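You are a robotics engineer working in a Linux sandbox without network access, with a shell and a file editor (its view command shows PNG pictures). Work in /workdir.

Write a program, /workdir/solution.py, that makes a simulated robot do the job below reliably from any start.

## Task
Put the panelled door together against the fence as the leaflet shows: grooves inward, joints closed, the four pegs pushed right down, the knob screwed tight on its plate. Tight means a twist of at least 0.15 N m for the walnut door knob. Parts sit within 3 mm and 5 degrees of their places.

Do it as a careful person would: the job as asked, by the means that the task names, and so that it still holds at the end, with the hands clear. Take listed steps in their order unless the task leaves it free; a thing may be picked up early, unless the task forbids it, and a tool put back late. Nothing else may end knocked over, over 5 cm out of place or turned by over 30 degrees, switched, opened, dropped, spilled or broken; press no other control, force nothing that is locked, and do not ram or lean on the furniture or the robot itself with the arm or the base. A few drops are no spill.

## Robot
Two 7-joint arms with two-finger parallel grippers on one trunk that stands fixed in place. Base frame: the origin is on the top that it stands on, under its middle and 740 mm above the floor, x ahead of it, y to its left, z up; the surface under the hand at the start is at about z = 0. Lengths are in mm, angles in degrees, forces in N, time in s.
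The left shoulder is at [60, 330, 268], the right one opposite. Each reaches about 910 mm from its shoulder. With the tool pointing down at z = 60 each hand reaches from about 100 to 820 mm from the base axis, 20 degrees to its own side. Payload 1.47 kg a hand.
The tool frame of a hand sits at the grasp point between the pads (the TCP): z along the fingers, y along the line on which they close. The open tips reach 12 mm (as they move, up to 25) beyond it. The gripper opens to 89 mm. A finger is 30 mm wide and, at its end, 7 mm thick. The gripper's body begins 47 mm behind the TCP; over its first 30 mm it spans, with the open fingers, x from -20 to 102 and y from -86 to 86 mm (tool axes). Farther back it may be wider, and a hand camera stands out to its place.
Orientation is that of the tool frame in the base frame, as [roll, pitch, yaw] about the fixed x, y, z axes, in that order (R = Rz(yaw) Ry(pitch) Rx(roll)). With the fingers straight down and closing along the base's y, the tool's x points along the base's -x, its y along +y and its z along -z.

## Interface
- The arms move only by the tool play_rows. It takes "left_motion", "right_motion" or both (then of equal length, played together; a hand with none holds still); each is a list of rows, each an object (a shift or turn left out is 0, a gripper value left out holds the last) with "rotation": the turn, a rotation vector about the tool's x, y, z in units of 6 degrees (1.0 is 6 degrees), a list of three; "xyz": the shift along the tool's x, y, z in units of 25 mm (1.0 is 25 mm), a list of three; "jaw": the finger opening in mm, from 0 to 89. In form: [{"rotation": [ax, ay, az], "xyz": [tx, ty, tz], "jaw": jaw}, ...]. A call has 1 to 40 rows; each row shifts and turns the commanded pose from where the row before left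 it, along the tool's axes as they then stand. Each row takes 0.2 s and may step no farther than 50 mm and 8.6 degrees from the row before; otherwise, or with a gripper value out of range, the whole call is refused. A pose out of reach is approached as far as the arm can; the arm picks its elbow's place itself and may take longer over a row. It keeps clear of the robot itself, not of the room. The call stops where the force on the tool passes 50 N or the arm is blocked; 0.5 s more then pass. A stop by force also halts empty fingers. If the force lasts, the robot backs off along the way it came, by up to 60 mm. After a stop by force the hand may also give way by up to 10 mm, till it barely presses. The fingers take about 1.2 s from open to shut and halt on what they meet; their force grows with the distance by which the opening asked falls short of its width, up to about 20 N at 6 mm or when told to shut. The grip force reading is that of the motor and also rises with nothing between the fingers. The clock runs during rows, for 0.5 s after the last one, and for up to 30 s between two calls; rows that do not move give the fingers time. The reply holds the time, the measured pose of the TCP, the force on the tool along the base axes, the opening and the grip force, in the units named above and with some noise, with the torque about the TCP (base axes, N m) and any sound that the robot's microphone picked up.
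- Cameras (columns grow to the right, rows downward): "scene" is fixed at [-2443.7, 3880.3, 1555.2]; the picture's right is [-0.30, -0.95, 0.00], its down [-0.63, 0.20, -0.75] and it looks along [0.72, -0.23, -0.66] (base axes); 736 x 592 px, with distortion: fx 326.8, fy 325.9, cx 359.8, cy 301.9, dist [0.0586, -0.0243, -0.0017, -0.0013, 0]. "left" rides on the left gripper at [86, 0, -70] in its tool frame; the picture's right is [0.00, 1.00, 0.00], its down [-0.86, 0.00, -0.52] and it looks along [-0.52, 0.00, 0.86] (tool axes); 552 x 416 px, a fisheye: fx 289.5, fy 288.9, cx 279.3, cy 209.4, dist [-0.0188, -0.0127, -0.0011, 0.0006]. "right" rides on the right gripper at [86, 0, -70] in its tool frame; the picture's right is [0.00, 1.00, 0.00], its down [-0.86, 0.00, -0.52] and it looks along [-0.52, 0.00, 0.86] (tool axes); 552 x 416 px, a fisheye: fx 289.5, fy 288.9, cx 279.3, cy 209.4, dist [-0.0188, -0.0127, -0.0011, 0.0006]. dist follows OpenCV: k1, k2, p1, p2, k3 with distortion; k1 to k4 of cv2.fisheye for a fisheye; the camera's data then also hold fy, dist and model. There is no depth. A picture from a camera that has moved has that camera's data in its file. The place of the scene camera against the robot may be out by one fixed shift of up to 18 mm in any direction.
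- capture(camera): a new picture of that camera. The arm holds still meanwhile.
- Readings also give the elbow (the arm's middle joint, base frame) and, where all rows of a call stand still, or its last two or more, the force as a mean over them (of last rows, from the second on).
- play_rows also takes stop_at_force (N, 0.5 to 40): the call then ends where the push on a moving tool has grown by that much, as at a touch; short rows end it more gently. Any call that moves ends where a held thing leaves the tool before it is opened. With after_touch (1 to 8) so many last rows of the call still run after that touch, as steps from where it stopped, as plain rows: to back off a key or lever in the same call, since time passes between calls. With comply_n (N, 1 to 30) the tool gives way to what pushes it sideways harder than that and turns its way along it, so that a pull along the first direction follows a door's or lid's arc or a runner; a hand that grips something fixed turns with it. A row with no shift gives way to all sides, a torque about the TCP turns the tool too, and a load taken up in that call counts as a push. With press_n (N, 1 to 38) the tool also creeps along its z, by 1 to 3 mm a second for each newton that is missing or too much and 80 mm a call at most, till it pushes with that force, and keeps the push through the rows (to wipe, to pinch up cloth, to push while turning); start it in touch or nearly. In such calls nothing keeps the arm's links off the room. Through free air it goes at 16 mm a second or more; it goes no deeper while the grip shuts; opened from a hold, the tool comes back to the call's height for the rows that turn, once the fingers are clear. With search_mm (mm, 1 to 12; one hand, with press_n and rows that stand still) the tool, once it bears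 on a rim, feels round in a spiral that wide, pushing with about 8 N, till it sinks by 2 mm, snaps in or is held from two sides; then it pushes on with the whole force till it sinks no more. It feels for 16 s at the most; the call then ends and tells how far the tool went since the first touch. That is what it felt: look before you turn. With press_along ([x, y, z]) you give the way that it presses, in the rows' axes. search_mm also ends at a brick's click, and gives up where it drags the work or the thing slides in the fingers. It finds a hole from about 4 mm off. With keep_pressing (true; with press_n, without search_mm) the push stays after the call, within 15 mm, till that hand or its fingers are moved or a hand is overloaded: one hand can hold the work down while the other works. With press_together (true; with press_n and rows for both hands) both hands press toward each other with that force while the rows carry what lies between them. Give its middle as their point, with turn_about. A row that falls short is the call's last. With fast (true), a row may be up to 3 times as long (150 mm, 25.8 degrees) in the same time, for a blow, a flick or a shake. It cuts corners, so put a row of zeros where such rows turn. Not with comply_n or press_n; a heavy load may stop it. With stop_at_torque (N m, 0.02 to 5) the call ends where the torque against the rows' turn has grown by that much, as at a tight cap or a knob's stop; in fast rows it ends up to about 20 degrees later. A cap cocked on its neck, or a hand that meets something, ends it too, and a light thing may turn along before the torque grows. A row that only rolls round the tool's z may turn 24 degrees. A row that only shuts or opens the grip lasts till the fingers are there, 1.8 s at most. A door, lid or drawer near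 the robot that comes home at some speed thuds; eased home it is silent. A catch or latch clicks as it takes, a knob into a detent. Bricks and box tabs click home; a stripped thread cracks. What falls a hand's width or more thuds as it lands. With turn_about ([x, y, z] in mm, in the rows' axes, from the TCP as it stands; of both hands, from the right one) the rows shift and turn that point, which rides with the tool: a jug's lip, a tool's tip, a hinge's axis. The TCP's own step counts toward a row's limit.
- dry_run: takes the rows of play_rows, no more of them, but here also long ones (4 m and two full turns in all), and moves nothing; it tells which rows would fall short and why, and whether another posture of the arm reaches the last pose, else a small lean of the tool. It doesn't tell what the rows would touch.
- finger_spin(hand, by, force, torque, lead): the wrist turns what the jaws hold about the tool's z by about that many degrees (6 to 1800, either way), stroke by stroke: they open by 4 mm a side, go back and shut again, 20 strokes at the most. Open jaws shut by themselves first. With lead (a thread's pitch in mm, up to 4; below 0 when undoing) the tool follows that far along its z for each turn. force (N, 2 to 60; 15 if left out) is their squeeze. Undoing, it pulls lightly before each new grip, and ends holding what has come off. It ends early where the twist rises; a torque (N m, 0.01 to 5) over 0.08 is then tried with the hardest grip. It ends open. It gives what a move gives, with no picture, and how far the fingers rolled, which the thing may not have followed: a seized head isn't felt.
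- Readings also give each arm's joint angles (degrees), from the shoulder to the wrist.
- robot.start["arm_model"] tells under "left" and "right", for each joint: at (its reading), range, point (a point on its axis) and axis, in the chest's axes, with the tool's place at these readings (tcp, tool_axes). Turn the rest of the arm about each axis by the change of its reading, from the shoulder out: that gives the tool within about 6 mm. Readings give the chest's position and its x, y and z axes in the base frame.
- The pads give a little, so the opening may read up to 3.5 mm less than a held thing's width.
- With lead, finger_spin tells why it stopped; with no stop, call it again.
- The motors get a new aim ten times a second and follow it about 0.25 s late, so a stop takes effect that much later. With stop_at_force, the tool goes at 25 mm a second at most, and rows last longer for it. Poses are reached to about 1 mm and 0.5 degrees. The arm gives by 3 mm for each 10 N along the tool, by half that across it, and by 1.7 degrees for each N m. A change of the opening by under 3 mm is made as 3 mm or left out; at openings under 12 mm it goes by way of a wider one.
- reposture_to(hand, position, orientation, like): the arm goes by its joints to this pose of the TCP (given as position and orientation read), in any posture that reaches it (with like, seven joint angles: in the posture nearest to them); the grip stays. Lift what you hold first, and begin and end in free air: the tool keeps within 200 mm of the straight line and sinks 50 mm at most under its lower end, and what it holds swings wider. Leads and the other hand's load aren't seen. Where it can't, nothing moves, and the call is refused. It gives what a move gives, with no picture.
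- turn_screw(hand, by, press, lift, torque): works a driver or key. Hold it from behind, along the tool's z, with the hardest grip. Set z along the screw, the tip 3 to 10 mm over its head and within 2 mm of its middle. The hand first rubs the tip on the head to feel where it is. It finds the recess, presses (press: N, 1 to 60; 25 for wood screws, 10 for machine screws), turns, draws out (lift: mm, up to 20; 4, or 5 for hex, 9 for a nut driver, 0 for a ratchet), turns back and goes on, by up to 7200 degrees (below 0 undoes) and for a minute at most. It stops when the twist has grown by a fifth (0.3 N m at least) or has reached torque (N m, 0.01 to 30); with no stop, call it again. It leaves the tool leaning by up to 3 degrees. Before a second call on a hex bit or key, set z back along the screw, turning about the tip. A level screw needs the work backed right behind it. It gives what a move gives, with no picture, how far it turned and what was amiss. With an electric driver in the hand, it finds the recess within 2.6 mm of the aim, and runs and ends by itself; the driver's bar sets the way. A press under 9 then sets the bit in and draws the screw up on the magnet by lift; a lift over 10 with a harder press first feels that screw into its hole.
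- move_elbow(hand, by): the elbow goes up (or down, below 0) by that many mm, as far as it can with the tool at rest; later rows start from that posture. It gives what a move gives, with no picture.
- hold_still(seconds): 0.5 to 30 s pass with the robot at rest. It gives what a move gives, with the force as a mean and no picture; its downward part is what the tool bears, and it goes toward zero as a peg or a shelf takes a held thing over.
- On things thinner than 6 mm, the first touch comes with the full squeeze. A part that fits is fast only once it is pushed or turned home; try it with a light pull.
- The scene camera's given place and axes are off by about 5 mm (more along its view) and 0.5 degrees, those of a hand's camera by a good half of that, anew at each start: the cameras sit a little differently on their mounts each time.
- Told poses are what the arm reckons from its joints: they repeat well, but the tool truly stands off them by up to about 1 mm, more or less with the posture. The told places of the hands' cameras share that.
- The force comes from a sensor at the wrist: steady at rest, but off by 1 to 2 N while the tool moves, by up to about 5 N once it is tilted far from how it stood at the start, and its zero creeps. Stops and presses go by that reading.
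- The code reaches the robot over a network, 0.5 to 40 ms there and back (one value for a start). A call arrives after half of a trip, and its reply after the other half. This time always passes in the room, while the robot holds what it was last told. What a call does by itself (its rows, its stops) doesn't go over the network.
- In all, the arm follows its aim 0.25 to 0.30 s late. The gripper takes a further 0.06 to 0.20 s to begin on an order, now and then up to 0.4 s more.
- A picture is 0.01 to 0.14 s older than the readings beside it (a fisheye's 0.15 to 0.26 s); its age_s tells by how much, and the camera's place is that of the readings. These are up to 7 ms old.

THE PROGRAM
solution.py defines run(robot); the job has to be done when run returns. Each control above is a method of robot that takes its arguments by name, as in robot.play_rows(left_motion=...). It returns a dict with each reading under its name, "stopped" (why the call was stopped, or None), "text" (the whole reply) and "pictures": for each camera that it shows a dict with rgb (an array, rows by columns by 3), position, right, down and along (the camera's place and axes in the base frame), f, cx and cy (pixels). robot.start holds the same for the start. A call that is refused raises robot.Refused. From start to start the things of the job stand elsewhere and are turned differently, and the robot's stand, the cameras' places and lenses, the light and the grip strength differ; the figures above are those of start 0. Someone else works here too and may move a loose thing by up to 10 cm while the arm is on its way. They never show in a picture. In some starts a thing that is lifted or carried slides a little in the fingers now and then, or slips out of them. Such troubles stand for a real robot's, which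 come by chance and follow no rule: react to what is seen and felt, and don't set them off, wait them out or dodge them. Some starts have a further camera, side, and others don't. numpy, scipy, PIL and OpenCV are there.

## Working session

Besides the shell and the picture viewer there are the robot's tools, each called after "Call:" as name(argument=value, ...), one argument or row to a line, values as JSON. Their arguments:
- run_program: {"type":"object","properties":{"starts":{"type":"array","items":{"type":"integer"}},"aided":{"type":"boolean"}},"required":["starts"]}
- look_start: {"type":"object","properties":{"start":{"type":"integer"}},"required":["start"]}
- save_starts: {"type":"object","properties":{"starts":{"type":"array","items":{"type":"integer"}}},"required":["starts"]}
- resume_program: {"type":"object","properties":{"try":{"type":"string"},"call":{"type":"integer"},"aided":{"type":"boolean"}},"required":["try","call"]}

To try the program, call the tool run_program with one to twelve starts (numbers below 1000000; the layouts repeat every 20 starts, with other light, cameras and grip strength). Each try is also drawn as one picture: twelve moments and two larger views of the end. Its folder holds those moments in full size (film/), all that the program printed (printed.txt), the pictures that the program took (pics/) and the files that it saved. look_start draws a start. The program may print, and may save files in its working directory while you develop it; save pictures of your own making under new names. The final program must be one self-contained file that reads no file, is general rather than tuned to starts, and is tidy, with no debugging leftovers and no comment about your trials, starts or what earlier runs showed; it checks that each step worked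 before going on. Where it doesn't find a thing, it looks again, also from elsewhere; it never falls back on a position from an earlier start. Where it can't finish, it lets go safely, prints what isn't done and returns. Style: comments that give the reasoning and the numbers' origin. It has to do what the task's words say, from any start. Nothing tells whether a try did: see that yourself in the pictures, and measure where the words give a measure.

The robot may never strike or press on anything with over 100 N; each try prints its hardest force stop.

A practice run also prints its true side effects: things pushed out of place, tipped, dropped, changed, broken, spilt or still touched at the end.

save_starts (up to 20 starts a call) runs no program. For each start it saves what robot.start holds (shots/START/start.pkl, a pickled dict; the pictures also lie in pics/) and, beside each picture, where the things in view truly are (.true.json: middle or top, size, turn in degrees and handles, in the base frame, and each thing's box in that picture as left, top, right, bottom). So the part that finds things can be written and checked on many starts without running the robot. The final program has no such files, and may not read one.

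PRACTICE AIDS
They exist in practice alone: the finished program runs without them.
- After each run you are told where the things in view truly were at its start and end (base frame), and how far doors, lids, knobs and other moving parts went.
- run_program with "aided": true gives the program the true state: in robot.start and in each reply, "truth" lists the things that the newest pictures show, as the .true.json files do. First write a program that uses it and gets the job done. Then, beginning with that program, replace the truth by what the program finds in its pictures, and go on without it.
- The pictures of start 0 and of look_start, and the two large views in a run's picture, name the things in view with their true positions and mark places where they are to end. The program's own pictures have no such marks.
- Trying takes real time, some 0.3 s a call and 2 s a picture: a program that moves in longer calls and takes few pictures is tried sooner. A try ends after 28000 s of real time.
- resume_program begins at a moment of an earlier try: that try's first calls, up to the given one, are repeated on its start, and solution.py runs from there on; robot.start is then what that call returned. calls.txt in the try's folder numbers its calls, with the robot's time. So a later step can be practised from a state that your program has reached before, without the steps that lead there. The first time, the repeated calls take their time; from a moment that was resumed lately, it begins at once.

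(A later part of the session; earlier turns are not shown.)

View /workdir/v/a.png

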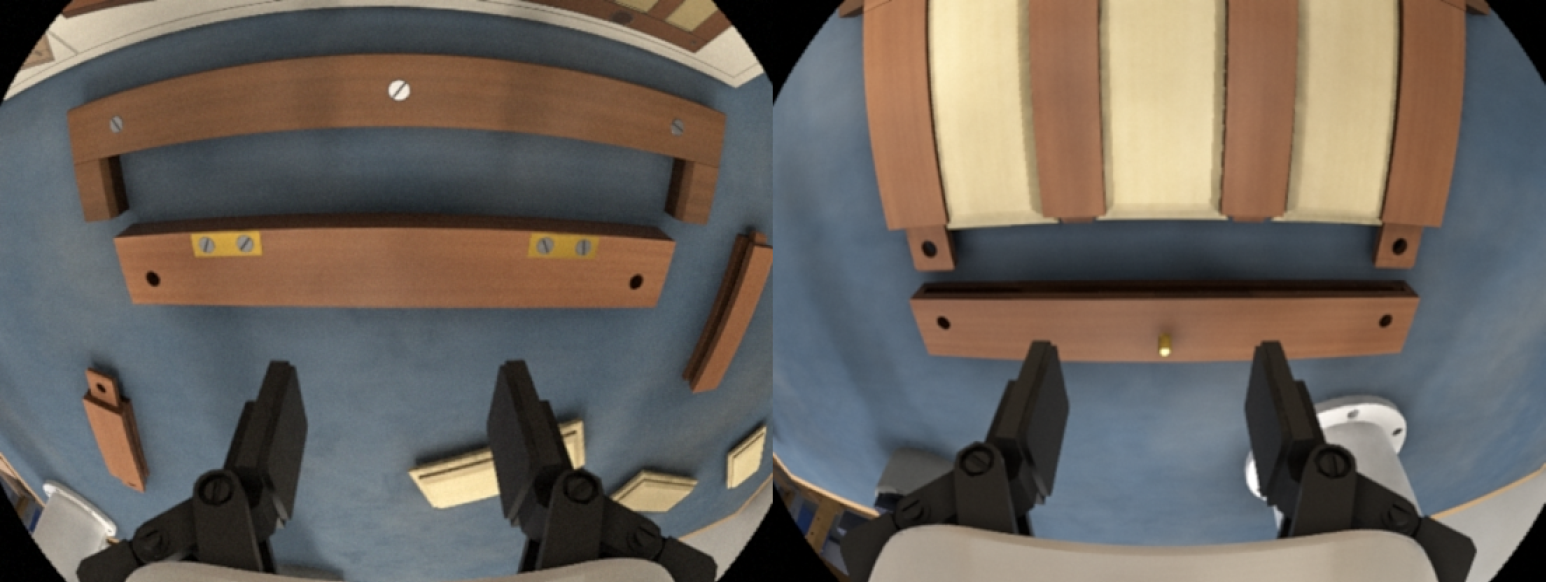

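```bash
cd /workdir; ls; wc -l src/*.py dev/*; cat src/a_shapes.py
```

```text
dev
pics
plot_layouts.py
runs
shots
solution.py
src
start0
v
   267 src/a_shapes.py
   180 src/b_view.py
   131 src/c_table.py
   125 src/d_arm.py
   244 src/e_bench.py
   247 src/f_handling.py
   328 src/g_door.py
    67 dev/base.py
    15 dev/cam.py
    67 dev/dry.py
     1 dev/dry.sh
    17 dev/e1.py
    36 dev/e2.py
    34 dev/e3.py
    30 dev/e4.py
    24 dev/e5.py
     8 dev/ed.py
   121 dev/fit0.py
    34 dev/harness.py
    29 dev/kin.py
     2 dev/lg.sh
    24 dev/log.py
    22 dev/m1.py
     8 dev/mk.py
    22 dev/offline.py
    43 dev/show.py
    11 dev/t.py
  2137 total
"""Puts the panelled door together against the fence, in the leaflet's order.

The hand cameras survey the table and are calibrated on its fixed things. Each
part is laid down just short of its place, measured again, and slid home on
the table, which keeps tongues and grooves level with each other. The right arm
does the joinery; the left one hands over what lies beyond the right one's reach.

Units are mm, degrees and N. A thing's pose is [x, y, yaw] in the base frame.
"""
import itertools
import math
from collections import namedtuple

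import cv2
import numpy as np
from scipy.spatial.transform import Rotation


class Retry(Exception):
    """The table is not as expected: look it over again and repeat the step."""


class GiveUp(Exception):
    """The job cannot be finished."""


def wrap(angle, period=360.0):
    return (angle + period / 2) % period - period / 2


def turn_z(yaw):
    c, s = math.cos(math.radians(yaw)), math.sin(math.radians(yaw))
    return np.array([[c, -s, 0.0], [s, c, 0.0], [0.0, 0.0, 1.0]])


def compose(frame, local):
    """The pose that `local` has when it is given in the axes of `frame`."""
    x, y, _ = turn_z(frame[2]) @ [local[0], local[1], 0.0]
    return np.array([frame[0] + x, frame[1] + y, frame[2] + local[2]])


def relative(frame, pose):
    """The inverse of compose: `pose` in the axes of `frame`."""
    x, y, _ = turn_z(-frame[2]) @ [pose[0] - frame[0], pose[1] - frame[1], 0.0]
    return np.array([x, y, wrap(pose[2] - frame[2])])


def unit(vectors):
    return vectors / np.maximum(np.linalg.norm(vectors, axis=-1, keepdims=True), 1e-9)


def apart(a, b):
    return math.hypot(a[0] - b[0], a[1] - b[1])


def lattice(*axes):
    return np.stack(np.meshgrid(*axes, indexing="ij"), -1).reshape(-1, len(axes)).astype(float)


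def spaced(low, high, step):
    return np.linspace(low, high, int(math.ceil((high - low) / step)) + 1)


# --------------------------------------------------------------------------
# The things, as boxes and upright cylinders. Sizes were measured by fitting
# these shapes to close pictures. x runs along a part, +y toward its groove.
# --------------------------------------------------------------------------

# Median colours of lit top faces; side faces are about half as bright.
COLOURS = {"table": (75, 88, 97), "cherry": (140, 95, 67), "fence": (109, 77, 54),
           "maple": (198, 176, 131), "beech": (160, 127, 83), "brass": (140, 110, 48),
           "walnut": (72, 53, 41), "hole": (35, 25, 22), "steel": (125, 125, 125),
           "paper": (185, 180, 165)}
STUFF = {name: i for i, name in enumerate(COLOURS)}
PALETTE = np.array(list(COLOURS.values()), float)

# `edged` says that the rim of the solid's top face is sharp enough to measure.
Solid = namedtuple("Solid", "stuff round low high edged")


def box(stuff, length, width, z0, z1, x=0.0, y=0.0, edged=True):
    return Solid(STUFF[stuff], False, np.array([x - length / 2, y - width / 2, z0]),
                 np.array([x + length / 2, y + width / 2, z1]), edged)


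def disc(stuff, diameter, z0, z1, x=0.0, y=0.0, edged=True):
    return box(stuff, diameter, diameter, z0, z1, x, y, edged)._replace(round=True)


def mark(stuff, diameter, z, x=0.0, y=0.0):
    return disc(stuff, diameter, z - 0.01, z + 0.01, x, y)


THICK = 18.0
PEG_HOLES = [(-113.0, 4.0), (113.0, 4.0)]
STUD, STUD_TOP = (0.0, -3.0), 28.7
PEG_SEATS = [(x, y) for x in (-22.0, 22.0) for y in (-22.0, 22.0)]
STILE = [box("cherry", 262, 36, 0, THICK)] + [mark("hole", 8.2, THICK, *at) for at in PEG_HOLES]
SHAPES = {
    # The fence's origin is the middle of its inner face; +x points into it.
    "fence": [box("fence", 27, 304, 0, 14, x=13.5)]
    + [box("fence", 30, 18, 0, 14, x=-15, y=y) for y in (-143, 143)]
    + [mark("steel", 7.5, 14, 13.5, y) for y in (-120, 0, 120)],
    "peg block": [box("beech", 72, 72, 0, 16), mark("steel", 7.5, 16)],
    "plate stand": [box("beech", 36, 36, 0, 4), disc("beech", 5, 4, 12, edged=False)],
    # The leaflet is a tent, 193 deep and 265 high, given as a stair that encloses it.
    "leaflet": [box("paper", 193 * (1 - z / 265), 420, z, z + 16.6, edged=False)
                for z in np.arange(0, 265, 16.6)],
    "hinge stile": STILE,
    "knob stile": STILE + [disc("brass", 5, THICK, STUD_TOP, *STUD, edged=False)],
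    "end rail": [box("cherry", 108, 36, 0, THICK), box("cherry", 159, 24, 6, 12)]
    + [mark("hole", 9, 12, x) for x in (-68, 68)],
    "narrow rail": [box("cherry", 108, 26, 0, THICK), box("cherry", 117, 14, 6, 11.5, edged=False)],
    "panel": [box("maple", 116.4, 54.6, 6.5, 11.5), box("maple", 98, 38, 0, THICK, edged=False)],
    "plate": [disc("brass", 26, 0, 4.5), mark("hole", 6.6, 4.5)],
    "knob": [disc("walnut", 28, 17, 21), disc("walnut", 26.5, 21, 24.3), disc("walnut", 19.5, 0, 1.5),
             disc("walnut", 24, 12, 17, edged=False), disc("walnut", 15, 0, 27, edged=False)],
    # The room that the door and the fingers need while it is put together, in the fence's axes.
    "site": [box("table", 250, 335, 0, THICK, x=-125, y=-12.5, edged=False)],
    "peg": [disc("walnut", 8, 0, 38, edged=False)],
}


def rim_points(solids):
    """Points along the measurable rims, about 2 mm apart, and their tangents."""
    points, tangents = [], []
    for solid in solids:
        if not solid.edged:
            continue
        middle, half = (solid.low + solid.high) / 2, (solid.high - solid.low) / 2
        middle[2] = solid.high[2]
        if solid.round:
            for a in np.linspace(0, 2 * math.pi, int(4.5 * half[0]), endpoint=False):
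                points.append(middle + half[0] * np.array([math.cos(a), math.sin(a), 0]))
                tangents.append([-math.sin(a), math.cos(a), 0])
            continue
        for along, side in itertools.product((0, 1), (-1, 1)):
            for s in spaced(2.5 - half[along], half[along] - 2.5, 2.2):
                point = middle.copy()
                point[along] += s
                point[1 - along] += side * half[1 - along]
                points.append(point)
                tangents.append(np.eye(3)[along])
    return np.reshape(points, (-1, 3)), np.reshape(tangents, (-1, 3))


RIMS = {kind: rim_points(solids) for kind, solids in SHAPES.items()}
UNDERSIDES = {kind: np.vstack([lattice(spaced(s.low[0], s.high[0], 5), spaced(s.low[1], s.high[1], 5), s.low[2:])
                               for s in solids]) for kind, solids in SHAPES.items()}


class Thing:
    def __init__(self, kind, pose, z=0.0):
        self.kind, self.pose, self.z = kind, np.array(pose, float), z
        self.solids, self.underside = SHAPES[kind], UNDERSIDES[kind]
        self.groove_known, self.round = kind != "end rail", self.solids[0].round
        self.radius = float(np.hypot(*np.abs(self.underside[:, :2]).max(0)))

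    @property
    def origin(self):
        return np.array([self.pose[0], self.pose[1], self.z])

    def to_base(self, points):
        return np.asarray(points, float) @ turn_z(self.pose[2]).T + self.origin

    @property
    def top(self):
        return self.z + max(solid.high[2] for solid in self.solids)

    def at(self, pose, z=0.0):
        return Thing(self.kind, pose, z)

    def heights(self, points, margin=0.0):
        """The height of the thing, grown sideways by `margin`, over points of the table."""
        local = (points[..., :2] - self.pose[:2]) @ turn_z(self.pose[2])[:2, :2]
        heights = np.zeros(points.shape[:-1])
        for solid in self.solids:
            half = (solid.high - solid.low)[:2] / 2
            off = np.abs(local - solid.low[:2] - half)
            outside = (np.linalg.norm(off, axis=-1) - half[0] if solid.round
                       else np.linalg.norm(np.maximum(off - half, 0), axis=-1))
            heights = np.maximum(heights, (outside <= margin) * (self.z + solid.high[2]))
        return heights


def cast(things, eye, rays):
    """What each ray meets first: (multiple of the ray, stuff, whether a top face)."""
    depth = eye[2] / np.maximum(-rays[:, 2], 1e-9)
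    stuff, top = np.zeros(len(rays), int), np.ones(len(rays), bool)
    for thing in things:
        axes = turn_z(thing.pose[2])
        start, way = (eye - thing.origin) @ axes, rays @ axes + 1e-9
        for solid in thing.solids:
            a, b = (solid.low - start) / way, (solid.high - start) / way
            enter, leave = np.minimum(a, b), np.maximum(a, b)
            if solid.round:
                centre = ((solid.low + solid.high) / 2 - start)[:2]
                radius, flat = (solid.high[0] - solid.low[0]) / 2, (way[:, :2] ** 2).sum(1)
                middle = way[:, :2] @ centre / flat
                square = middle ** 2 - (centre @ centre - radius ** 2) / flat
                half = np.where(square > 0, np.sqrt(np.abs(square)), -1.0)
                enter[:, :2], leave[:, :2] = (middle - half)[:, None], (middle + half)[:, None]
            t = enter.max(1)
            hit = (t > 0) & (t < leave.min(1)) & (t < depth)
            depth[hit], stuff[hit], top[hit] = t[hit], solid.stuff, enter[hit].argmax(1) == 2
    return depth, stuff, top


# --------------------------------------------------------------------------
# The hand. Its pose is [x, y, z, yaw, tilt about x, tilt about y]: at yaw 0 it
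# points down, closes along y and has its camera on the robot's side. The tilts'
# axes turn with the yaw.
# --------------------------------------------------------------------------

OPEN = 89.0
CAMERA_MOUNT = np.array([86.0, 0.0, -70.0])


def hand_pose(flat, z, tilt=(0.0, 0.0)):
    return np.array([flat[0], flat[1], z, flat[2], tilt[0], tilt[1]], float)


def hand_axes(pose):
    if not (pose[4] or pose[5]):
        return turn_z(pose[3]) * [-1.0, 1.0, -1.0]
    return turn_z(pose[3]) @ Rotation.from_rotvec([pose[4], pose[5], 0.0], degrees=True).as_matrix() * [-1.0, 1.0, -1.0]


def tip_depth(opening):
    """How far the fingertips reach past the TCP. They swing on 55 mm links;
    touching the table gave 12.3 mm when open and 25.2 mm at an opening of 19."""
    return 25.2 - 55 + math.sqrt(55 ** 2 - (opening / 2 - 9.5) ** 2)


def hand_points(opening):
    """The hand's underside in the tool's axes, from the gripper's given sizes."""
    tip, inner = tip_depth(opening), opening / 2
    half = np.vstack([
        lattice(spaced(-15, 15, 4), [inner, inner + 3.5, inner + 7], [tip]),  # fingertip
        lattice(spaced(-15, 15, 4), [inner + 9.5], [tip - 8]),  # the finger thickens upward,
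        lattice(spaced(-15, 15, 4), [inner + 12], [tip - 15]),  # by a third of a mm for each mm
        lattice(spaced(-15, 15, 6), spaced(inner, inner + 42, 6), [tip - 33]),  # its links
        lattice(spaced(-40, 108, 10), spaced(0, 45, 10), [-47])])  # body and camera
    return np.vstack([half, half * [1, -1, 1]])


def tips_at(flat, z, opening, tilt=(0.0, 0.0)):
    """The pose that has the middle of the fingertips over a point, and their lowest corner at height z."""
    pose = hand_pose(flat, z, tilt)
    corners = lattice([-15, 15], [-opening / 2 - 7, opening / 2 + 7], [tip_depth(opening)]) @ hand_axes(pose).T
    pose[:3] -= [*corners.mean(0)[:2], corners[:, 2].min()]
    return pose


def raised(pose, by):
    return pose + [0, 0, by, 0, 0, 0]


def between(poses, step=8.0):
    """Poses along straight legs, so that no point of the hand moves over `step` mm."""
    path = [poses[0]]
    for a, b in zip(poses, poses[1:]):
        length = np.linalg.norm((b - a)[:3]) + 2 * np.linalg.norm((b - a)[3:])
        path += list(np.linspace(a, b, math.ceil(length / step) + 1)[1:])
    return path
```

```bash
cd /workdir; cat src/b_view.py src/c_table.py
```

```text
# --------------------------------------------------------------------------
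# Seeing
# --------------------------------------------------------------------------

def tint(rgb):
    """Colours in terms where distance tells materials apart: two ratios, and
    brightness at a low weight, because light and shade change it."""
    red, green, blue = np.moveaxis(np.log(np.asarray(rgb, np.float32) + 4), -1, 0)
    return np.stack([red - green, green - blue, 0.25 * green], -1)


class View:
    """One fisheye picture. `error` is its camera's mounting error (three shifts
    and three turns in the camera's axes), shared by all views of that camera."""

    def __init__(self, picture, error, tool, opening):
        self.picture, self.error, self.f = picture, error, picture["f"]
        self.told_eye = np.array(picture["position"], float)
        self.rise = np.zeros(1)  # the arm truly stands up to 1 mm off, anew in each posture
        self.told_axes = Rotation.from_matrix([picture[k] for k in ("right", "down", "along")]).as_matrix()
        rgb, hidden = picture["rgb"].astype(np.float32), self.hidden(tool, opening)
        # The table is the bluest large thing in view, and serves as the grey card.
        some = cv2.blur(rgb, (5, 5))[~hidden][::7]
        some = some[some[:, 1] > 0.5 * np.median(some[:, 1])]
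        blueness = np.log((some[:, 2] + 4) / (some[:, 0] + 4))
        table = np.median(some[blueness > np.percentile(blueness, 92) - 0.15], axis=0)
        self.rgb = rgb * (PALETTE[STUFF["table"]] / table).astype(np.float32)
        self.tints = tint(cv2.GaussianBlur(self.rgb, (0, 0), 0.7))
        self.rgb[hidden] = self.tints[hidden] = np.nan

    @property
    def eye(self):
        return self.told_eye + self.error[:3] @ self.told_axes + [0, 0, self.rise[0]]

    @property
    def axes(self):
        return Rotation.from_rotvec(self.error[3:], degrees=True).as_matrix() @ self.told_axes

    def project(self, points):
        x, y, z = np.moveaxis((points - self.eye) @ self.axes.T, -1, 0)
        r = np.hypot(x, y)
        angle = np.minimum(np.arctan2(r, z), 1.5)
        scale = angle * np.polyval([*self.picture["dist"][::-1], 1.0], angle ** 2) / np.maximum(r, 1e-9)
        return np.stack([self.picture["cx"] + self.f * x * scale,
                         self.picture["cy"] + self.picture["fy"] * y * scale], -1)

    def hidden(self, tool, opening):
        """Pixels that show the gripper or lie outside the image circle."""
        rows, columns = np.indices(self.picture["rgb"].shape[:2])
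        radius = np.hypot(columns - self.picture["cx"], rows - self.picture["cy"])
        mask = ((radius > 0.94 * self.f) | (rows > self.picture["cy"] + 0.5 * self.f)).astype(np.uint8)
        slack = 1.0 if self.error.any() else 4.5  # for the mounting error while it is unknown
        tip, inner = tip_depth(opening), opening / 2 - slack
        finger = ((-15 - slack, 15 + slack), (inner, inner + 11 + 2 * slack), (tip - 40, tip + slack))
        links = ((-18, 16 + slack), (inner - 3, inner + 42), (-55, tip - 33 + slack))
        for (xs, ys, zs), side in itertools.product((finger, links), (-1, 1)):
            corners = (lattice(xs, ys, zs) * [1, side, 1]) @ hand_axes(tool).T + tool[:3]
            cv2.fillConvexPoly(mask, cv2.convexHull(self.project(corners).round().astype(np.int32)), 1)
        return mask > 0

    def sample(self, image, points):
        """An image's values at points of the base frame; NaN where it has none."""
        if not points.size:
            return np.zeros(points.shape[:-1] + image.shape[2:])
        pixels = self.project(points).astype(np.float32)
        found = cv2.remap(image, pixels if pixels.ndim == 3 else pixels[None], None,
                          cv2.INTER_LINEAR, borderValue=(np.nan,) * 3)
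        return found.reshape(points.shape[:-1] + image.shape[2:])

    def colours(self, points):
        return self.sample(self.rgb, points)

    def likeness(self, stuff, points):
        """From 0 to 1, how much the points look like that stuff; NaN where unseen."""
        off = self.tints - tint(PALETTE[stuff])
        if stuff == STUFF["table"]:
            # Its stains are up to 0.1 warmer than its median, white things 0.25 and more.
            blue = np.clip((0.21 - off[..., 0] - off[..., 1]) / 0.1, 0, 1)
            return self.sample(blue * (np.abs(off[..., 2] + 0.08) < 0.2), points)
        return self.sample(np.exp(-(np.linalg.norm(off, axis=-1) / 0.22) ** 4), points)


# `points` are in the thing's axes. Each was seen in a plane through the eye, whose
# normal (camera axes) is scaled to give distances in pixels. `endwise` marks those
# that fix the thing along its length; `sought` is the same for all that should show.
Match = namedtuple("Match", "view thing points normals endwise sought")


def match_rims(view, thing, things, reach):
    """Looks for the thing's rims within `reach` pixels of where its pose puts them."""
    local, tangents = RIMS[thing.kind]
    inside = np.isfinite(view.colours(thing.to_base(local))[:, 0])
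    endwise = (np.abs(tangents[inside, 1]) > 0.7) & (not thing.round)
    local, tangents = local[inside], tangents[inside] @ turn_z(thing.pose[2]).T
    rays = thing.to_base(local) - view.eye
    pixel = np.linalg.norm(rays, axis=1, keepdims=True) / view.f
    across = unit(np.cross(rays, tangents)) * pixel

    # Predict the colours on both sides of each point, and keep the clean steps.
    near = [t for t in things if apart(t.pose, thing.pose) < t.radius + thing.radius + 30]
    shades = []
    for offset in (-3, -0.3, 0.3, 3):
        _, stuff, top = cast(near, view.eye, rays + offset * across)
        lit = top | (stuff == STUFF["walnut"])  # the knob is rounded, and has no step in its shading
        shades.append(PALETTE[stuff] * np.where(lit, 1.0, 0.5)[:, None])
    # Shadows on the blue table change red least. Walnut and steel need red less blue.
    mix = np.where(np.abs(shades[2] - shades[1])[:, :1] > 28, [1.0, 0.0, 0.0], [1.0, 0.0, -1.0])
    before, low, high, after = (np.array(shades) * mix).sum(-1)
    step = high - low
    clean = (np.abs(step) > np.maximum(25, 2 * np.maximum(np.abs(before - low), np.abs(after - high))))
    clean &= cast(near, view.eye, rays)[0] > 1 - 0.4 / (pixel[:, 0] * view.f)
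    local, endwise, tangents, rays, pixel, across = (
        values[clean] for values in (local, endwise, tangents, rays, pixel, across))
    if not len(local):
        return Match(view, thing, local, local, endwise, endwise)

    # The steepest rise along each profile, to a fraction of a pixel by a parabola.
    offsets = np.arange(-reach - 2, reach + 2.1, 0.5)
    line = view.eye + rays[:, None] + across[:, None] * offsets[:, None]
    profile = sum(view.colours(line + (k * tangents * pixel)[:, None]) for k in (-1, 0, 1)) / 3
    signal = (profile * (mix * np.sign(step)[:, None])[clean, None]).sum(-1)
    whole, count = np.isfinite(signal).all(1), len(offsets) - 8
    rise = np.nan_to_num(sum(signal[:, 4 + k:4 + k + count] - signal[:, 4 - k:4 - k + count] for k in (1, 2, 3)) / 3)
    peak = rise.argmax(1)
    at = np.clip(peak, 1, count - 2)
    left, middle, right = (rise[np.arange(len(at)), at + k] for k in (-1, 0, 1))
    shift = offsets[at + 4] + 0.25 * (left - right) / np.minimum(left - 2 * middle + right, -1e-6)
    found = whole & (peak == at) & (middle > 7)
    normals = unit(np.cross(rays + across * shift[:, None], tangents)) @ view.axes.T / pixel
    return Match(view, thing, local[found], normals[found], endwise[found], endwise[whole])


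def misfits(match):
    """The distance in pixels of each matched point from where it was seen."""
    view = match.view
    return (((match.thing.to_base(match.points) - view.eye) @ view.axes.T) * match.normals).sum(1)


def refine(views, free, things, reaches=(6, 3, 2), cameras=()):
    """Fits the poses of the `free` things, and the errors of the given `cameras`, to
    the rims in the views. Returns for each thing the share of its rims that agree:
    of its sides or of its ends, whichever is less."""
    unknowns = [thing.pose for thing in free] + list(cameras) + [view.rise for view in views]
    first = dict(zip(map(id, unknowns), np.cumsum([0] + [len(u) for u in unknowns])))
    # Weak pulls keep what the pictures leave open: poses stay, and camera errors are
    # about 3 mm and 0.3 degrees. A point's misfit counts as one pixel. Only long things
    # should tell a view's height, so that is pulled harder than its spread suggests.
    spreads = [4.0] * 3 * len(free) + [3.0, 3.0, 3.0, 0.3, 0.3, 0.3] * len(cameras) + [0.15] * len(views)
    pull, expected = np.array(spreads) ** -2, np.concatenate(unknowns)
    expected[3 * len(free):] = 0
    for reach in reaches:
        matches = [match_rims(view, thing, things, reach) for view in views for thing in free]
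        for tolerance in (reach / 2, reach / 3, reach / 3):
            normal, gradient = np.diag(pull), pull * (np.concatenate(unknowns) - expected)
            for match in matches:
                view, pose = match.view, match.thing.pose
                points, normals = match.thing.to_base(match.points), match.normals @ view.axes
                turning = np.radians(np.cross(points - match.thing.origin, normals)[:, 2:])
                slopes = [normals[:, :2], turning, -normals[:, 2:]]
                columns = [first[id(pose)] + np.arange(3), [first[id(view.rise)]]]
                if id(view.error) in first:
                    slopes += [-match.normals, np.radians(np.cross((points - view.eye) @ view.axes.T, match.normals))]
                    columns.append(first[id(view.error)] + np.arange(6))
                slopes, columns, off = np.hstack(slopes), np.concatenate(columns), misfits(match)
                weighted = slopes.T / (1 + (off / tolerance) ** 2)
                normal[np.ix_(columns, columns)] += weighted @ slopes
                gradient[columns] += weighted @ off
            change = np.linalg.solve(normal, gradient)
            for unknown in unknowns:
                unknown -= change[first[id(unknown)]:][:len(unknown)]
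    shares = []
    for thing in free:
        own = [match for match in matches if match.thing is thing]
        agree = np.concatenate([match.endwise[np.abs(misfits(match)) < 1.5] for match in own])
        sought = np.concatenate([match.sought for match in own])
        groups = [False] if thing.round else [False, True]
        shares.append(min((agree == end).sum() / max((sought == end).sum(), 6) for end in groups))
    return shares


# --------------------------------------------------------------------------
# The table as a map of 2 mm cells, as far as the arms reach
# --------------------------------------------------------------------------

CELL = 2.0
GRID = np.stack(np.meshgrid(np.arange(-120, 800, CELL), np.arange(-960, 860, CELL), indexing="ij"), -1)
TALL = 999.0  # the height given to what no camera saw past


def window(pose, radius):
    low = np.maximum((pose[:2] - radius - GRID[0, 0]) / CELL, 0).astype(int)
    high = np.maximum((pose[:2] + radius - GRID[0, 0]) / CELL + 2, 0).astype(int)
    return slice(low[0], high[0]), slice(low[1], high[1])


def cells_at(points):
    cells = np.clip((points[..., :2] - GRID[0, 0]) / CELL + 0.5, 0, np.array(GRID.shape[:2]) - 1).astype(int)
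    return cells[..., 0], cells[..., 1]


def height_map(things, margin):
    heights = np.zeros(GRID.shape[:2], np.float32)
    for thing in things:
        cells = window(thing.pose, thing.radius + margin)
        heights[cells] = np.maximum(heights[cells], thing.heights(GRID[cells], margin))
    return heights


def blob(radius):
    size = 2 * round(radius / CELL) + 1
    return cv2.getStructuringElement(cv2.MORPH_ELLIPSE, (size, size))


class Survey:
    """Finds things by their outlines in a set of views, laid over each other."""

    def __init__(self, views):
        self.views, self.bare = views, {}

    @staticmethod
    def plane(z):
        return np.dstack([GRID, np.full(GRID.shape[:2], z)]).astype(np.float32)

    def see_through(self, z):
        """Where some camera sees the bare table through the plane at height z."""
        if z not in self.bare:
            each = [view.likeness(STUFF["table"], self.plane(z)) for view in self.views]
            self.bare[z] = np.nan_to_num(each).max(0).astype(np.float32)
        return self.bare[z]

    def evidence(self, stuff, z):
        """From -1 (empty) to 1 (filled by that stuff) at height z."""
        plane, total, weights = self.plane(z), 0.0, 1e-6
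        for view in self.views:
            likeness = view.likeness(stuff, plane)
            weight = np.isfinite(likeness) * unit(view.eye - plane)[..., 2] ** 6  # steep views count most
            total, weights = total + weight * np.nan_to_num(likeness), weights + weight
        empty = self.see_through(z)
        return ((1 - empty) * total / weights - empty).astype(np.float32)

    @staticmethod
    def outline(kind, yaw):
        """A filter that gives 2 on evidence with just that shape and empty room round it."""
        thing = Thing(kind, [0.0, 0.0, yaw])
        steps = np.arange(-round(thing.radius / CELL) - 6, round(thing.radius / CELL) + 7) * CELL
        inside = (thing.heights(lattice(steps, steps)) > 0).reshape(len(steps), -1).astype(np.uint8)
        ring = cv2.dilate(inside, blob(10)) - cv2.dilate(inside, blob(2))
        return (inside / inside.sum() - ring / ring.sum()).astype(np.float32)

    def find(self, kind, count, known, yaws=range(0, 180, 3), z=0.0):
        """Up to `count` things of that kind that stand at height z, away from the `known`
        ones. True ones score 1.3 to 1.9, one kind in the outline of another under 1."""
        found, body = [], SHAPES[kind][0]
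        if count > 0:
            evidence = self.evidence(body.stuff, z + body.high[2])
            evidence[height_map(known, 3) > 0] = -0.3
            scores, best_yaws = self.scores(kind, evidence, [0] if body.round else yaws)
        while len(found) < count and scores.max() > 1.0:
            cell = np.unravel_index(scores.argmax(), scores.shape)
            found.append(Thing(kind, [*GRID[cell], best_yaws[cell]], z))
            scores[height_map(found[-1:], 10) > 0] = -2
        return found

    def misses(self, thing):
        """Whether the bare table shows where the body of a board should be."""
        body = thing.solids[0]
        points = lattice(*(spaced(body.low[k] + 3, body.high[k] - 3, 3) for k in (0, 1)), body.high[2:])
        return self.see_through(body.high[2])[cells_at(thing.to_base(points))].mean() > 0.12

    def find_leaflet(self, fence):
        """It stands behind the fence, and is known by the table that it hides."""
        scores, yaws = self.scores("leaflet", 1 - 2 * self.see_through(0), fence.pose[2] + np.arange(-12, 13))
        scores[np.linalg.norm(GRID - compose(fence.pose, [100, 0, 0])[:2], axis=-1) > 220] = -2
        cell = np.unravel_index(scores.argmax(), scores.shape)
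        return [Thing("leaflet", [*GRID[cell], yaws[cell]])] if scores[cell] > 0.6 else []

    def scores(self, kind, evidence, yaws):
        best, best_yaws = np.full(evidence.shape, -2.0, np.float32), np.zeros(evidence.shape)
        for yaw in yaws:
            score = cv2.filter2D(evidence, -1, self.outline(kind, yaw), borderType=cv2.BORDER_CONSTANT)
            best_yaws[score > best] = yaw
            best = np.maximum(best, score)
        return best, best_yaws

    def clutter(self, known):
        """How high whatever else there is may stand: walls, the arms' bases, a mug."""
        heights = np.full(GRID.shape[:2], TALL, np.float32)
        for z in (160, 100, 50, 0):
            heights[self.see_through(z) > 0.5] = z
        heights[height_map(known, 14) > 0] = 0
        return cv2.morphologyEx(heights, cv2.MORPH_OPEN, blob(8))


class Room:
    """Tells where a hand or a thing has `margin` mm to spare on all sides."""

    def __init__(self, clutter, things, margin):
        self.heights = np.maximum(cv2.dilate(clutter, blob(margin + 4)), height_map(things, margin))

    def free(self, points):
        heights = self.heights[cells_at(points)]
        return not np.any((heights > 0) & (points[..., 2] < heights + 1))

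    def takes(self, thing):
        return self.free(thing.to_base(thing.underside))

    def passes(self, points, poses):
        """Whether points, given in the tool's axes, are free at all these poses of the hand."""
        return all(self.free(points @ hand_axes(pose).T + pose[:3]) for pose in poses)
```

```bash
cd /workdir; cat src/d_arm.py src/e_bench.py
```

```text
# --------------------------------------------------------------------------
# Moving
# --------------------------------------------------------------------------

# From the arm model: the wrist lies 247 mm behind the TCP and 76 mm off the tool's
# axis, and the elbow's range puts it 148 to 640 mm from the shoulder. Past a roll of
# 138 degrees the controller swings the elbow far out, toward the walls.
UPPER_ARM, FOREARM, HAND_LENGTH, WRIST_OFFSET = 297.7, 351.2, 247.0, 76.0
WRIST_RANGE, ROLL_RANGE = (156.0, 632.0), 128.0
# The wall may be 265 mm beside a shoulder, and the elbow's housing takes 135 of them.
ELBOW_OUT = 95.0
OTHER_SHOULDER = 165.0  # nearer than this, the wrist comes up against the other arm


class Arm:
    def __init__(self, robot, side):
        self.robot, self.side, self.reading = robot, side, robot.start
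        model = robot.start["arm_model"][side]
        self.shoulder = np.add(model["point"][1], robot.start["chest position"])
        self.handed = np.sign(model["axis"][0][2])  # the left arm's joints count the other way
        self.camera_error = np.zeros(6)
        self.jaw = OPEN
        self.pose = np.zeros(6)
        self.pose = self.measured()
        roll = self.handed * self.read("joint angles")[6]
        self.pose[3] += 360 * round((self.roll(self.pose) - roll) / 360)

    def read(self, name):
        return self.reading[f"{self.side}_{name}"]

    def measured(self):
        axes = Rotation.from_euler("xyz", self.read("orientation"), degrees=True).as_matrix()
        tilt = unit(np.array([axes[1, 2], -axes[0, 2]])) * math.degrees(math.atan2(math.hypot(*axes[:2, 2]), -axes[2, 2]))
        flat = Rotation.from_rotvec([*-tilt, 0.0], degrees=True).as_matrix() @ axes
        yaw = math.degrees(math.atan2(-flat[1, 0], -flat[0, 0]))
        return np.array([*self.read("position"), self.pose[3] + wrap(yaw - self.pose[3]), *tilt @ turn_z(yaw)[:2, :2]])

    def bearing(self, pose):
        return math.degrees(math.atan2(pose[1] - self.shoulder[1], pose[0] - self.shoulder[0]))

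    def roll(self, pose):
        """The last joint's angle: 0 with the camera on the side away from the shoulder."""
        return self.bearing(pose) + 180 - pose[3]

    def unwound(self, pose):
        """The same pose with its yaw counted so that the last joint is within its range."""
        pose = np.array(pose, float)
        pose[3] += 360 * round(self.roll(pose) / 360)
        return pose

    def reaches(self, pose, slack=0.0):
        """Whether the arm gets there with its elbow straight up, and not out behind it."""
        if apart(pose, self.shoulder * [1, -1, 1]) < OTHER_SHOULDER - 5 * slack:
            return False
        back = -hand_axes(pose)[:, 2]
        wrist = pose[:3] + HAND_LENGTH * back - self.shoulder
        outward = unit(wrist * [1, 1, 0])
        wrist -= WRIST_OFFSET * unit(outward - back * (outward @ back))
        span = np.linalg.norm(wrist)
        if not WRIST_RANGE[0] - slack < span < WRIST_RANGE[1] + slack or abs(self.roll(pose)) > ROLL_RANGE + slack:
            return False
        bend = math.acos((UPPER_ARM ** 2 + span ** 2 - FOREARM ** 2) / (2 * UPPER_ARM * span))
        ahead = UPPER_ARM * math.sin(math.atan2(wrist @ outward, wrist[2]) - bend)
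        return min(ahead, 0) * outward[1] * np.sign(self.shoulder[1]) < ELBOW_OUT + slack

    def straighten(self):
        """The elbow drifts sideways as the arm swings round. At its highest it is back in line."""
        elbow = np.subtract(self.read("elbow"), self.shoulder)
        if abs(elbow @ turn_z(self.bearing(self.pose))[:, 1]) > 75:
            self.reading = self.robot.move_elbow(hand=self.side, by=60)

    def play(self, rows, **options):
        self.reading = self.robot.play_rows(**{f"{self.side}_motion": rows}, **options)
        return self.reading["stopped"]

    def move(self, *goals, step=45.0, jaw=None, touch=None, rest=0):
        """Goes through the goals in straight lines. Returns why it stopped short, or None."""
        poses = [self.pose]
        for goal in goals:
            change = goal - poses[-1]
            count = math.ceil(max(np.linalg.norm(change[:3]) / step,
                                  (abs(change[3]) + np.linalg.norm(change[4:])) / 8.4) - 1e-6)
            if count and len(poses) > 1:
                poses.append(poses[-1])  # a still row, lest the lagging arm cut the corner
            poses += list(np.linspace(poses[-1], goal, count + 1)[1:])
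        poses += [poses[-1]] * max(rest, len(poses) == 1)
        self.jaw = self.jaw if jaw is None else jaw
        while len(poses) > 1:
            # One call takes 40 rows, and no more of a swing than the elbow stays in line for.
            batch, rows = poses[:41], []
            for a, b in zip(batch, batch[1:]):
                axes = hand_axes(a)
                turn = Rotation.from_matrix(axes.T @ hand_axes(b)).as_rotvec(degrees=True)
                rows.append({"xyz": ((b - a)[:3] @ axes / 25).tolist(), "rotation": (turn / 6).tolist()})
                if abs(self.bearing(b) - self.bearing(batch[0])) > 35 and len(rows) < len(poses) - 5:
                    break
            if jaw is not None:
                rows[0]["jaw"] = float(jaw)
            stopped = self.play(rows, **({"stop_at_force": float(touch)} if touch else {}))
            poses = poses[len(rows):]
            self.pose = self.measured() if stopped else poses[0].copy()
            if stopped:
                return stopped
            if step > 30:
                self.straighten()
        if np.linalg.norm(self.read("force")) < 3:
            if np.linalg.norm((self.measured() - self.pose)[:3]) > 6:
                self.pose = self.measured()
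                return "the arm falls short"
            # Rows add up from the commanded pose, which is never told. In free air the
            # reading shows it, give or take the 0.5 mm by which single moves miss.
            self.pose += (self.measured() - self.pose) * [0.6, 0.6, 0.6, 0.3, 0.3, 0.3]
        return None

    def set_jaw(self, opening):
        """Opens or shuts, waits for the fingers and returns the opening reached."""
        self.jaw = opening
        self.play([{"jaw": float(opening)}])
        return self.read("opening")

    def look(self):
        picture = self.robot.capture(camera=self.side)["pictures"][self.side]
        return View(picture, self.camera_error, self.measured(), self.read("opening"))


# --------------------------------------------------------------------------
# The bench: what is known of the table, and how to look at it and get about on it
# --------------------------------------------------------------------------

HOVER = 50.0  # fingertips this high clear all parts, the pegs in their block (42) included
OVERVIEW_Z, PARKED_Z = 320.0, 430.0  # both over the leaflet
# Viewpoints [x, y, yaw] in the fence's axes that between them see every corner.
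OVERVIEW = {"right": [(-50, -440, 190), (-30, -440, 280), (-50, 0, 180), (-120, -140, 100)],
            "left": [(-50, 290, 180), (-20, 340, 70)]}
PARTS = {"hinge stile": 1, "knob stile": 1, "end rail": 2, "narrow rail": 2, "panel": 3,
         "peg": 4, "plate": 1, "knob": 1}


class Bench:
    def __init__(self, robot):
        self.robot = robot
        self.arms = self.right, self.left = Arm(robot, "right"), Arm(robot, "left")
        self.fixed, self.built, self.loose = {}, [], []
        self.clutter, self.working, self.held, self.way_back = None, None, None, None
        self.failed = []  # (arm, pose) of grips that went wrong

    @property
    def things(self):
        return [*self.fixed.values(), *self.built, *self.loose]

    @property
    def fence(self):
        return self.fixed["fence"].pose

    def room(self, margin, without=None):
        return Room(self.clutter, [thing for thing in self.things if thing is not without], margin)

    # ---- getting about

    @staticmethod
    def station(arm, outward, z):
        """A pose 340 mm from the shoulder, turned by `outward` degrees to the arm's own side."""
        bearing = outward * np.sign(arm.shoulder[1])
        return arm.unwound(hand_pose(compose([*arm.shoulder[:2], bearing], [340, 0, 180]), z))

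    def fly(self, arm, pose, jaw=None):
        """A straight move above everything on the table."""
        if arm.move(pose, jaw=jaw, rest=2):
            raise Retry("the arm was stopped in the air")

    def rise(self, arm):
        if arm.pose[2] < OVERVIEW_Z - 5:
            self.travel(arm, self.station(arm, -15, OVERVIEW_Z))

    def park(self, arm):
        self.rise(arm)
        self.fly(arm, self.station(arm, 15, PARKED_Z))

    def get_up(self):
        for arm in self.arms:
            self.fly(arm, raised(arm.pose, OVERVIEW_Z - arm.pose[2]))
        self.park(self.left)

    def use(self, arm):
        """One arm works at a time; the other waits high up on its own side."""
        if self.working is not arm:
            if self.working:
                self.park(self.working)
            self.working = arm

    def routes(self, arm, goal):
        """Ways to the goal, the low and short ones first: a thing that slips should not fall far."""
        start, shoulder = arm.pose, arm.shoulder[:2]
        levels = [(raised(start, z - start[2]), raised(goal, z - goal[2]))
                  for z in min(start[2], goal[2]) + np.array([0, 20, 65, 150, 270])]
        for a, b in levels:
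            yield [a, b, goal]
            for radius in (380, 310, 480):
                # Draw in (or out) along the line from the shoulder, swing round there, and go on.
                c, d = (np.array([*(shoulder + radius * unit(p[:2] - shoulder)), *p[2:]]) for p in (a, b))
                middle = (c + d) / 2
                middle[:2] = shoulder + radius * unit(middle[:2] - shoulder)
                yield from ([a, middle, b, goal], [a, c, middle, d, b, goal])
        # Round the leaflet, by any point at which the hand can turn.
        points = sorted(lattice(np.arange(200, 601, 80), np.arange(-560, 561, 80)),
                        key=lambda point: apart(point, start) + apart(point, goal))
        for (a, b), point in itertools.product(levels[:3], points[:50]):
            yield [a, np.array([*point, *a[2:]]), np.array([*point, *b[2:]]), b, goal]

    def travel(self, arm, goal, jaw=None):
        """Takes the hand, and what it holds, to the goal clear of everything."""
        self.use(arm)
        if arm.pose[2] > OVERVIEW_Z + 5:
            self.fly(arm, self.station(arm, -15, OVERVIEW_Z))
        goal = arm.unwound(goal)
        points = hand_points(arm.read("opening") if jaw is None else jaw)
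        if self.held:
            points = np.vstack([points, (self.held.to_base(self.held.underside) - arm.pose[:3]) @ hand_axes(arm.pose)])
        for margin in (6, 0):
            room = self.room(margin, self.held)
            for route in self.routes(arm, goal) if room.passes(points, [arm.pose, goal]) or not margin else ():
                path = between([arm.pose, *route])[1:]
                if all(arm.reaches(pose, 7) for pose in path[::2]) and room.passes(points, path):
                    return self.follow(arm, route, jaw=jaw, rest=2)
        raise Retry("no clear way for the hand")

    def follow(self, arm, route, **options):
        """Moves, and keeps account of where the held thing goes."""
        before = arm.pose
        stopped = arm.move(*route, **options)
        if self.held:
            self.held.pose = compose(arm.pose[[0, 1, 3]], relative(before[[0, 1, 3]], self.held.pose))
            self.held.z += arm.pose[2] - before[2]
        if stopped and not options.get("touch"):
            raise Retry(f"the move was stopped: {stopped}")
        return stopped

    def reachable(self, poses, opening, arms=None):
        """The (arm, pose) pairs, of these poses, at which a hand can be and has room."""
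        room, points = self.room(3), hand_points(opening)
        for arm, pose in itertools.product(arms or self.arms, poses):
            if arm.reaches(arm.unwound(pose)) and room.passes(points, [pose]):
                yield arm, arm.unwound(pose)

    # ---- looking

    def survey(self):
        """Finds all things anew, from more places for as long as one is missing."""
        views = []
        for shift in ([0, 0, 0], [-50, 60, -40], [-30, -50, 40]):
            views += self.overview(np.array(shift))
            missing = self.identify(views) if "fence" in self.fixed else ["fence"]
            if not missing:
                return views
        raise GiveUp("cannot find: " + ", ".join(missing))

    def overview(self, shift):
        def view_from(arm, flat):
            self.use(arm)
            self.rise(arm)
            pose = hand_pose(flat, OVERVIEW_Z)
            roll = arm.roll(pose)
            pose[3] += roll - np.clip(roll, 5 - ROLL_RANGE, ROLL_RANGE - 5)
            self.fly(arm, pose, OPEN)
            return arm.look()

        # The first view, of the middle of the table, shows the fence; the others go by it.
        views = [view_from(self.right, shift + [400, -170, 180])]
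        if "fence" not in self.fixed:
            self.fixed.update((t.kind, t) for t in Survey(views).find("fence", 1, [], range(-12, 13, 2)))
        if "fence" in self.fixed:
            for arm in self.arms:
                views += [view_from(arm, compose(self.fence, shift + flat)) for flat in OVERVIEW[arm.side]]
        return views

    def lacking(self, kind):
        return PARTS[kind] - [thing.kind for thing in self.built + self.loose].count(kind)

    def identify(self, views):
        """Brings the list of things up to date and returns the names of those not found."""
        survey, fresh = Survey(views), not self.right.camera_error.any()

        def confirmed(things, others=(), cameras=()):
            shares = refine(views, [*things, *others], [*self.things, *things], (6, 4, 3, 2), cameras) if things else []
            return [thing for thing, share in zip(things, shares) if share > 0.6]

        # What was known is looked for at its last place first: there it may touch its neighbours.
        shifted = [n for n, part in enumerate(self.built) if not part.round and survey.misses(part)]
        kept = min(shifted, default=len(self.built))
        earlier = [thing for thing in self.loose + self.built[kept:] if thing.kind != "peg"]
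        self.built, self.loose = self.built[:kept], []
        self.loose = confirmed(earlier)

        # Large outlines first, because the smaller ones would also fit into them.
        if "leaflet" not in self.fixed:
            self.fixed.update((t.kind, t) for t in survey.find_leaflet(self.fixed["fence"]))
        found = survey.find("hinge stile", self.lacking("hinge stile") + self.lacking("knob stile"), self.things)
        for kind in ("end rail", "narrow rail", "panel"):
            found += survey.find(kind, self.lacking(kind), self.things + found)
        for kind in ("peg block", "plate stand"):
            if kind not in self.fixed:
                self.fixed.update((kind, t) for t in survey.find(kind, 1, self.things + found, range(-45, 45, 3)))
        found += survey.find("knob", self.lacking("knob"), self.things + found)
        if fresh:
            anchors = [thing for thing in self.fixed.values() if thing.kind != "leaflet"]
            found = confirmed(found, anchors, [arm.camera_error for arm in self.arms])
        else:
            found = confirmed(found)
        self.loose += self.tell_stiles(views, found)

        if "plate stand" in self.fixed and self.lacking("plate"):
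            self.loose += confirmed([Thing("plate", self.fixed["plate stand"].pose, 10.0)])
        for z, beside in ((0.0, self.things), (THICK, [])):
            self.loose += confirmed(survey.find("plate", self.lacking("plate"), beside, z=z))
        if "peg block" in self.fixed:
            pegs = [Thing("peg", compose(self.fixed["peg block"].pose, [*seat, 0]), 4.0) for seat in PEG_SEATS]
            self.loose += [peg for peg in pegs if self.shows_peg(views, peg)]
        self.clutter = survey.clutter(self.things)
        return ([kind for kind in PARTS if self.lacking(kind) > 0]
                + [kind for kind in ("peg block", "plate stand") if kind not in self.fixed])

    def looks_like(self, views, stuff, thing, points):
        """How much points on a thing look like that stuff, over all views that show them."""
        values = np.array([view.likeness(STUFF[stuff], thing.to_base(points)) for view in views])
        return float(np.nansum(values) / max(np.isfinite(values).sum(), 1))

    def shows_peg(self, views, peg):
        return self.looks_like(views, "walnut", peg, lattice([0], [0], spaced(22, 36, 2))) > 0.4

    def tell_stiles(self, views, found):
        """The peg holes lie toward the groove, and the hinges on the far side of the hinge stile."""
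        stiles = [thing for thing in found if thing.kind == "hinge stile"]
        holes = np.array([(x, y + 1, THICK) for x, y in PEG_HOLES])
        hinges = lattice([-80, -70, -60, 60, 70, 80], [-12.5], [THICK])
        for stile in stiles:
            if self.looks_like(views, "cherry", stile, holes) > self.looks_like(views, "cherry", stile, holes * [1, -1, 1]):
                stile.pose[2] += 180
        stiles.sort(key=lambda stile: self.looks_like(views, "cherry", stile, hinges))
        plain = stiles[self.lacking("hinge stile"):]
        return [Thing("knob stile", thing.pose) if thing in plain else thing for thing in found]

    def calibrate(self, views):
        """Close views with the hand turned three ways tell a camera's shift from its tilt."""
        for arm, anchor in ((self.left, self.fixed["peg block"].pose - [35, 0, 0]),
                            (self.right, compose(self.fence, [-110, 0, 0]))):
            for roll in (-110, 0, 110):
                pose = hand_pose([*anchor[:2], arm.bearing(anchor) + 180 - roll], 130)
                for _, pose in self.reachable([pose], OPEN, [arm]):
                    self.travel(arm, pose)
                    views.append(arm.look())
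        fitted = [thing for thing in self.things if thing.kind not in ("leaflet", "peg", "plate")]
        refine(views, fitted, self.things, (4, 3, 2), [arm.camera_error for arm in self.arms])

    def measure(self, arm, thing, others=()):
        """Takes a picture and corrects the thing's pose, and the others' if they show."""
        view, free = arm.look(), [thing, *others]
        for reaches in ((7, 3, 2), (24, 12, 6, 3, 2)):
            before = [each.pose.copy() for each in free]
            shares = refine([view], free, self.things, reaches) if free else []
            for each, pose, share in list(zip(free, before, shares)):
                if share < 0.6:
                    each.pose[:] = pose
                else:
                    free.remove(each)
        if thing in free:
            raise Retry(f"the {thing.kind} is not where it was")
        return view
```

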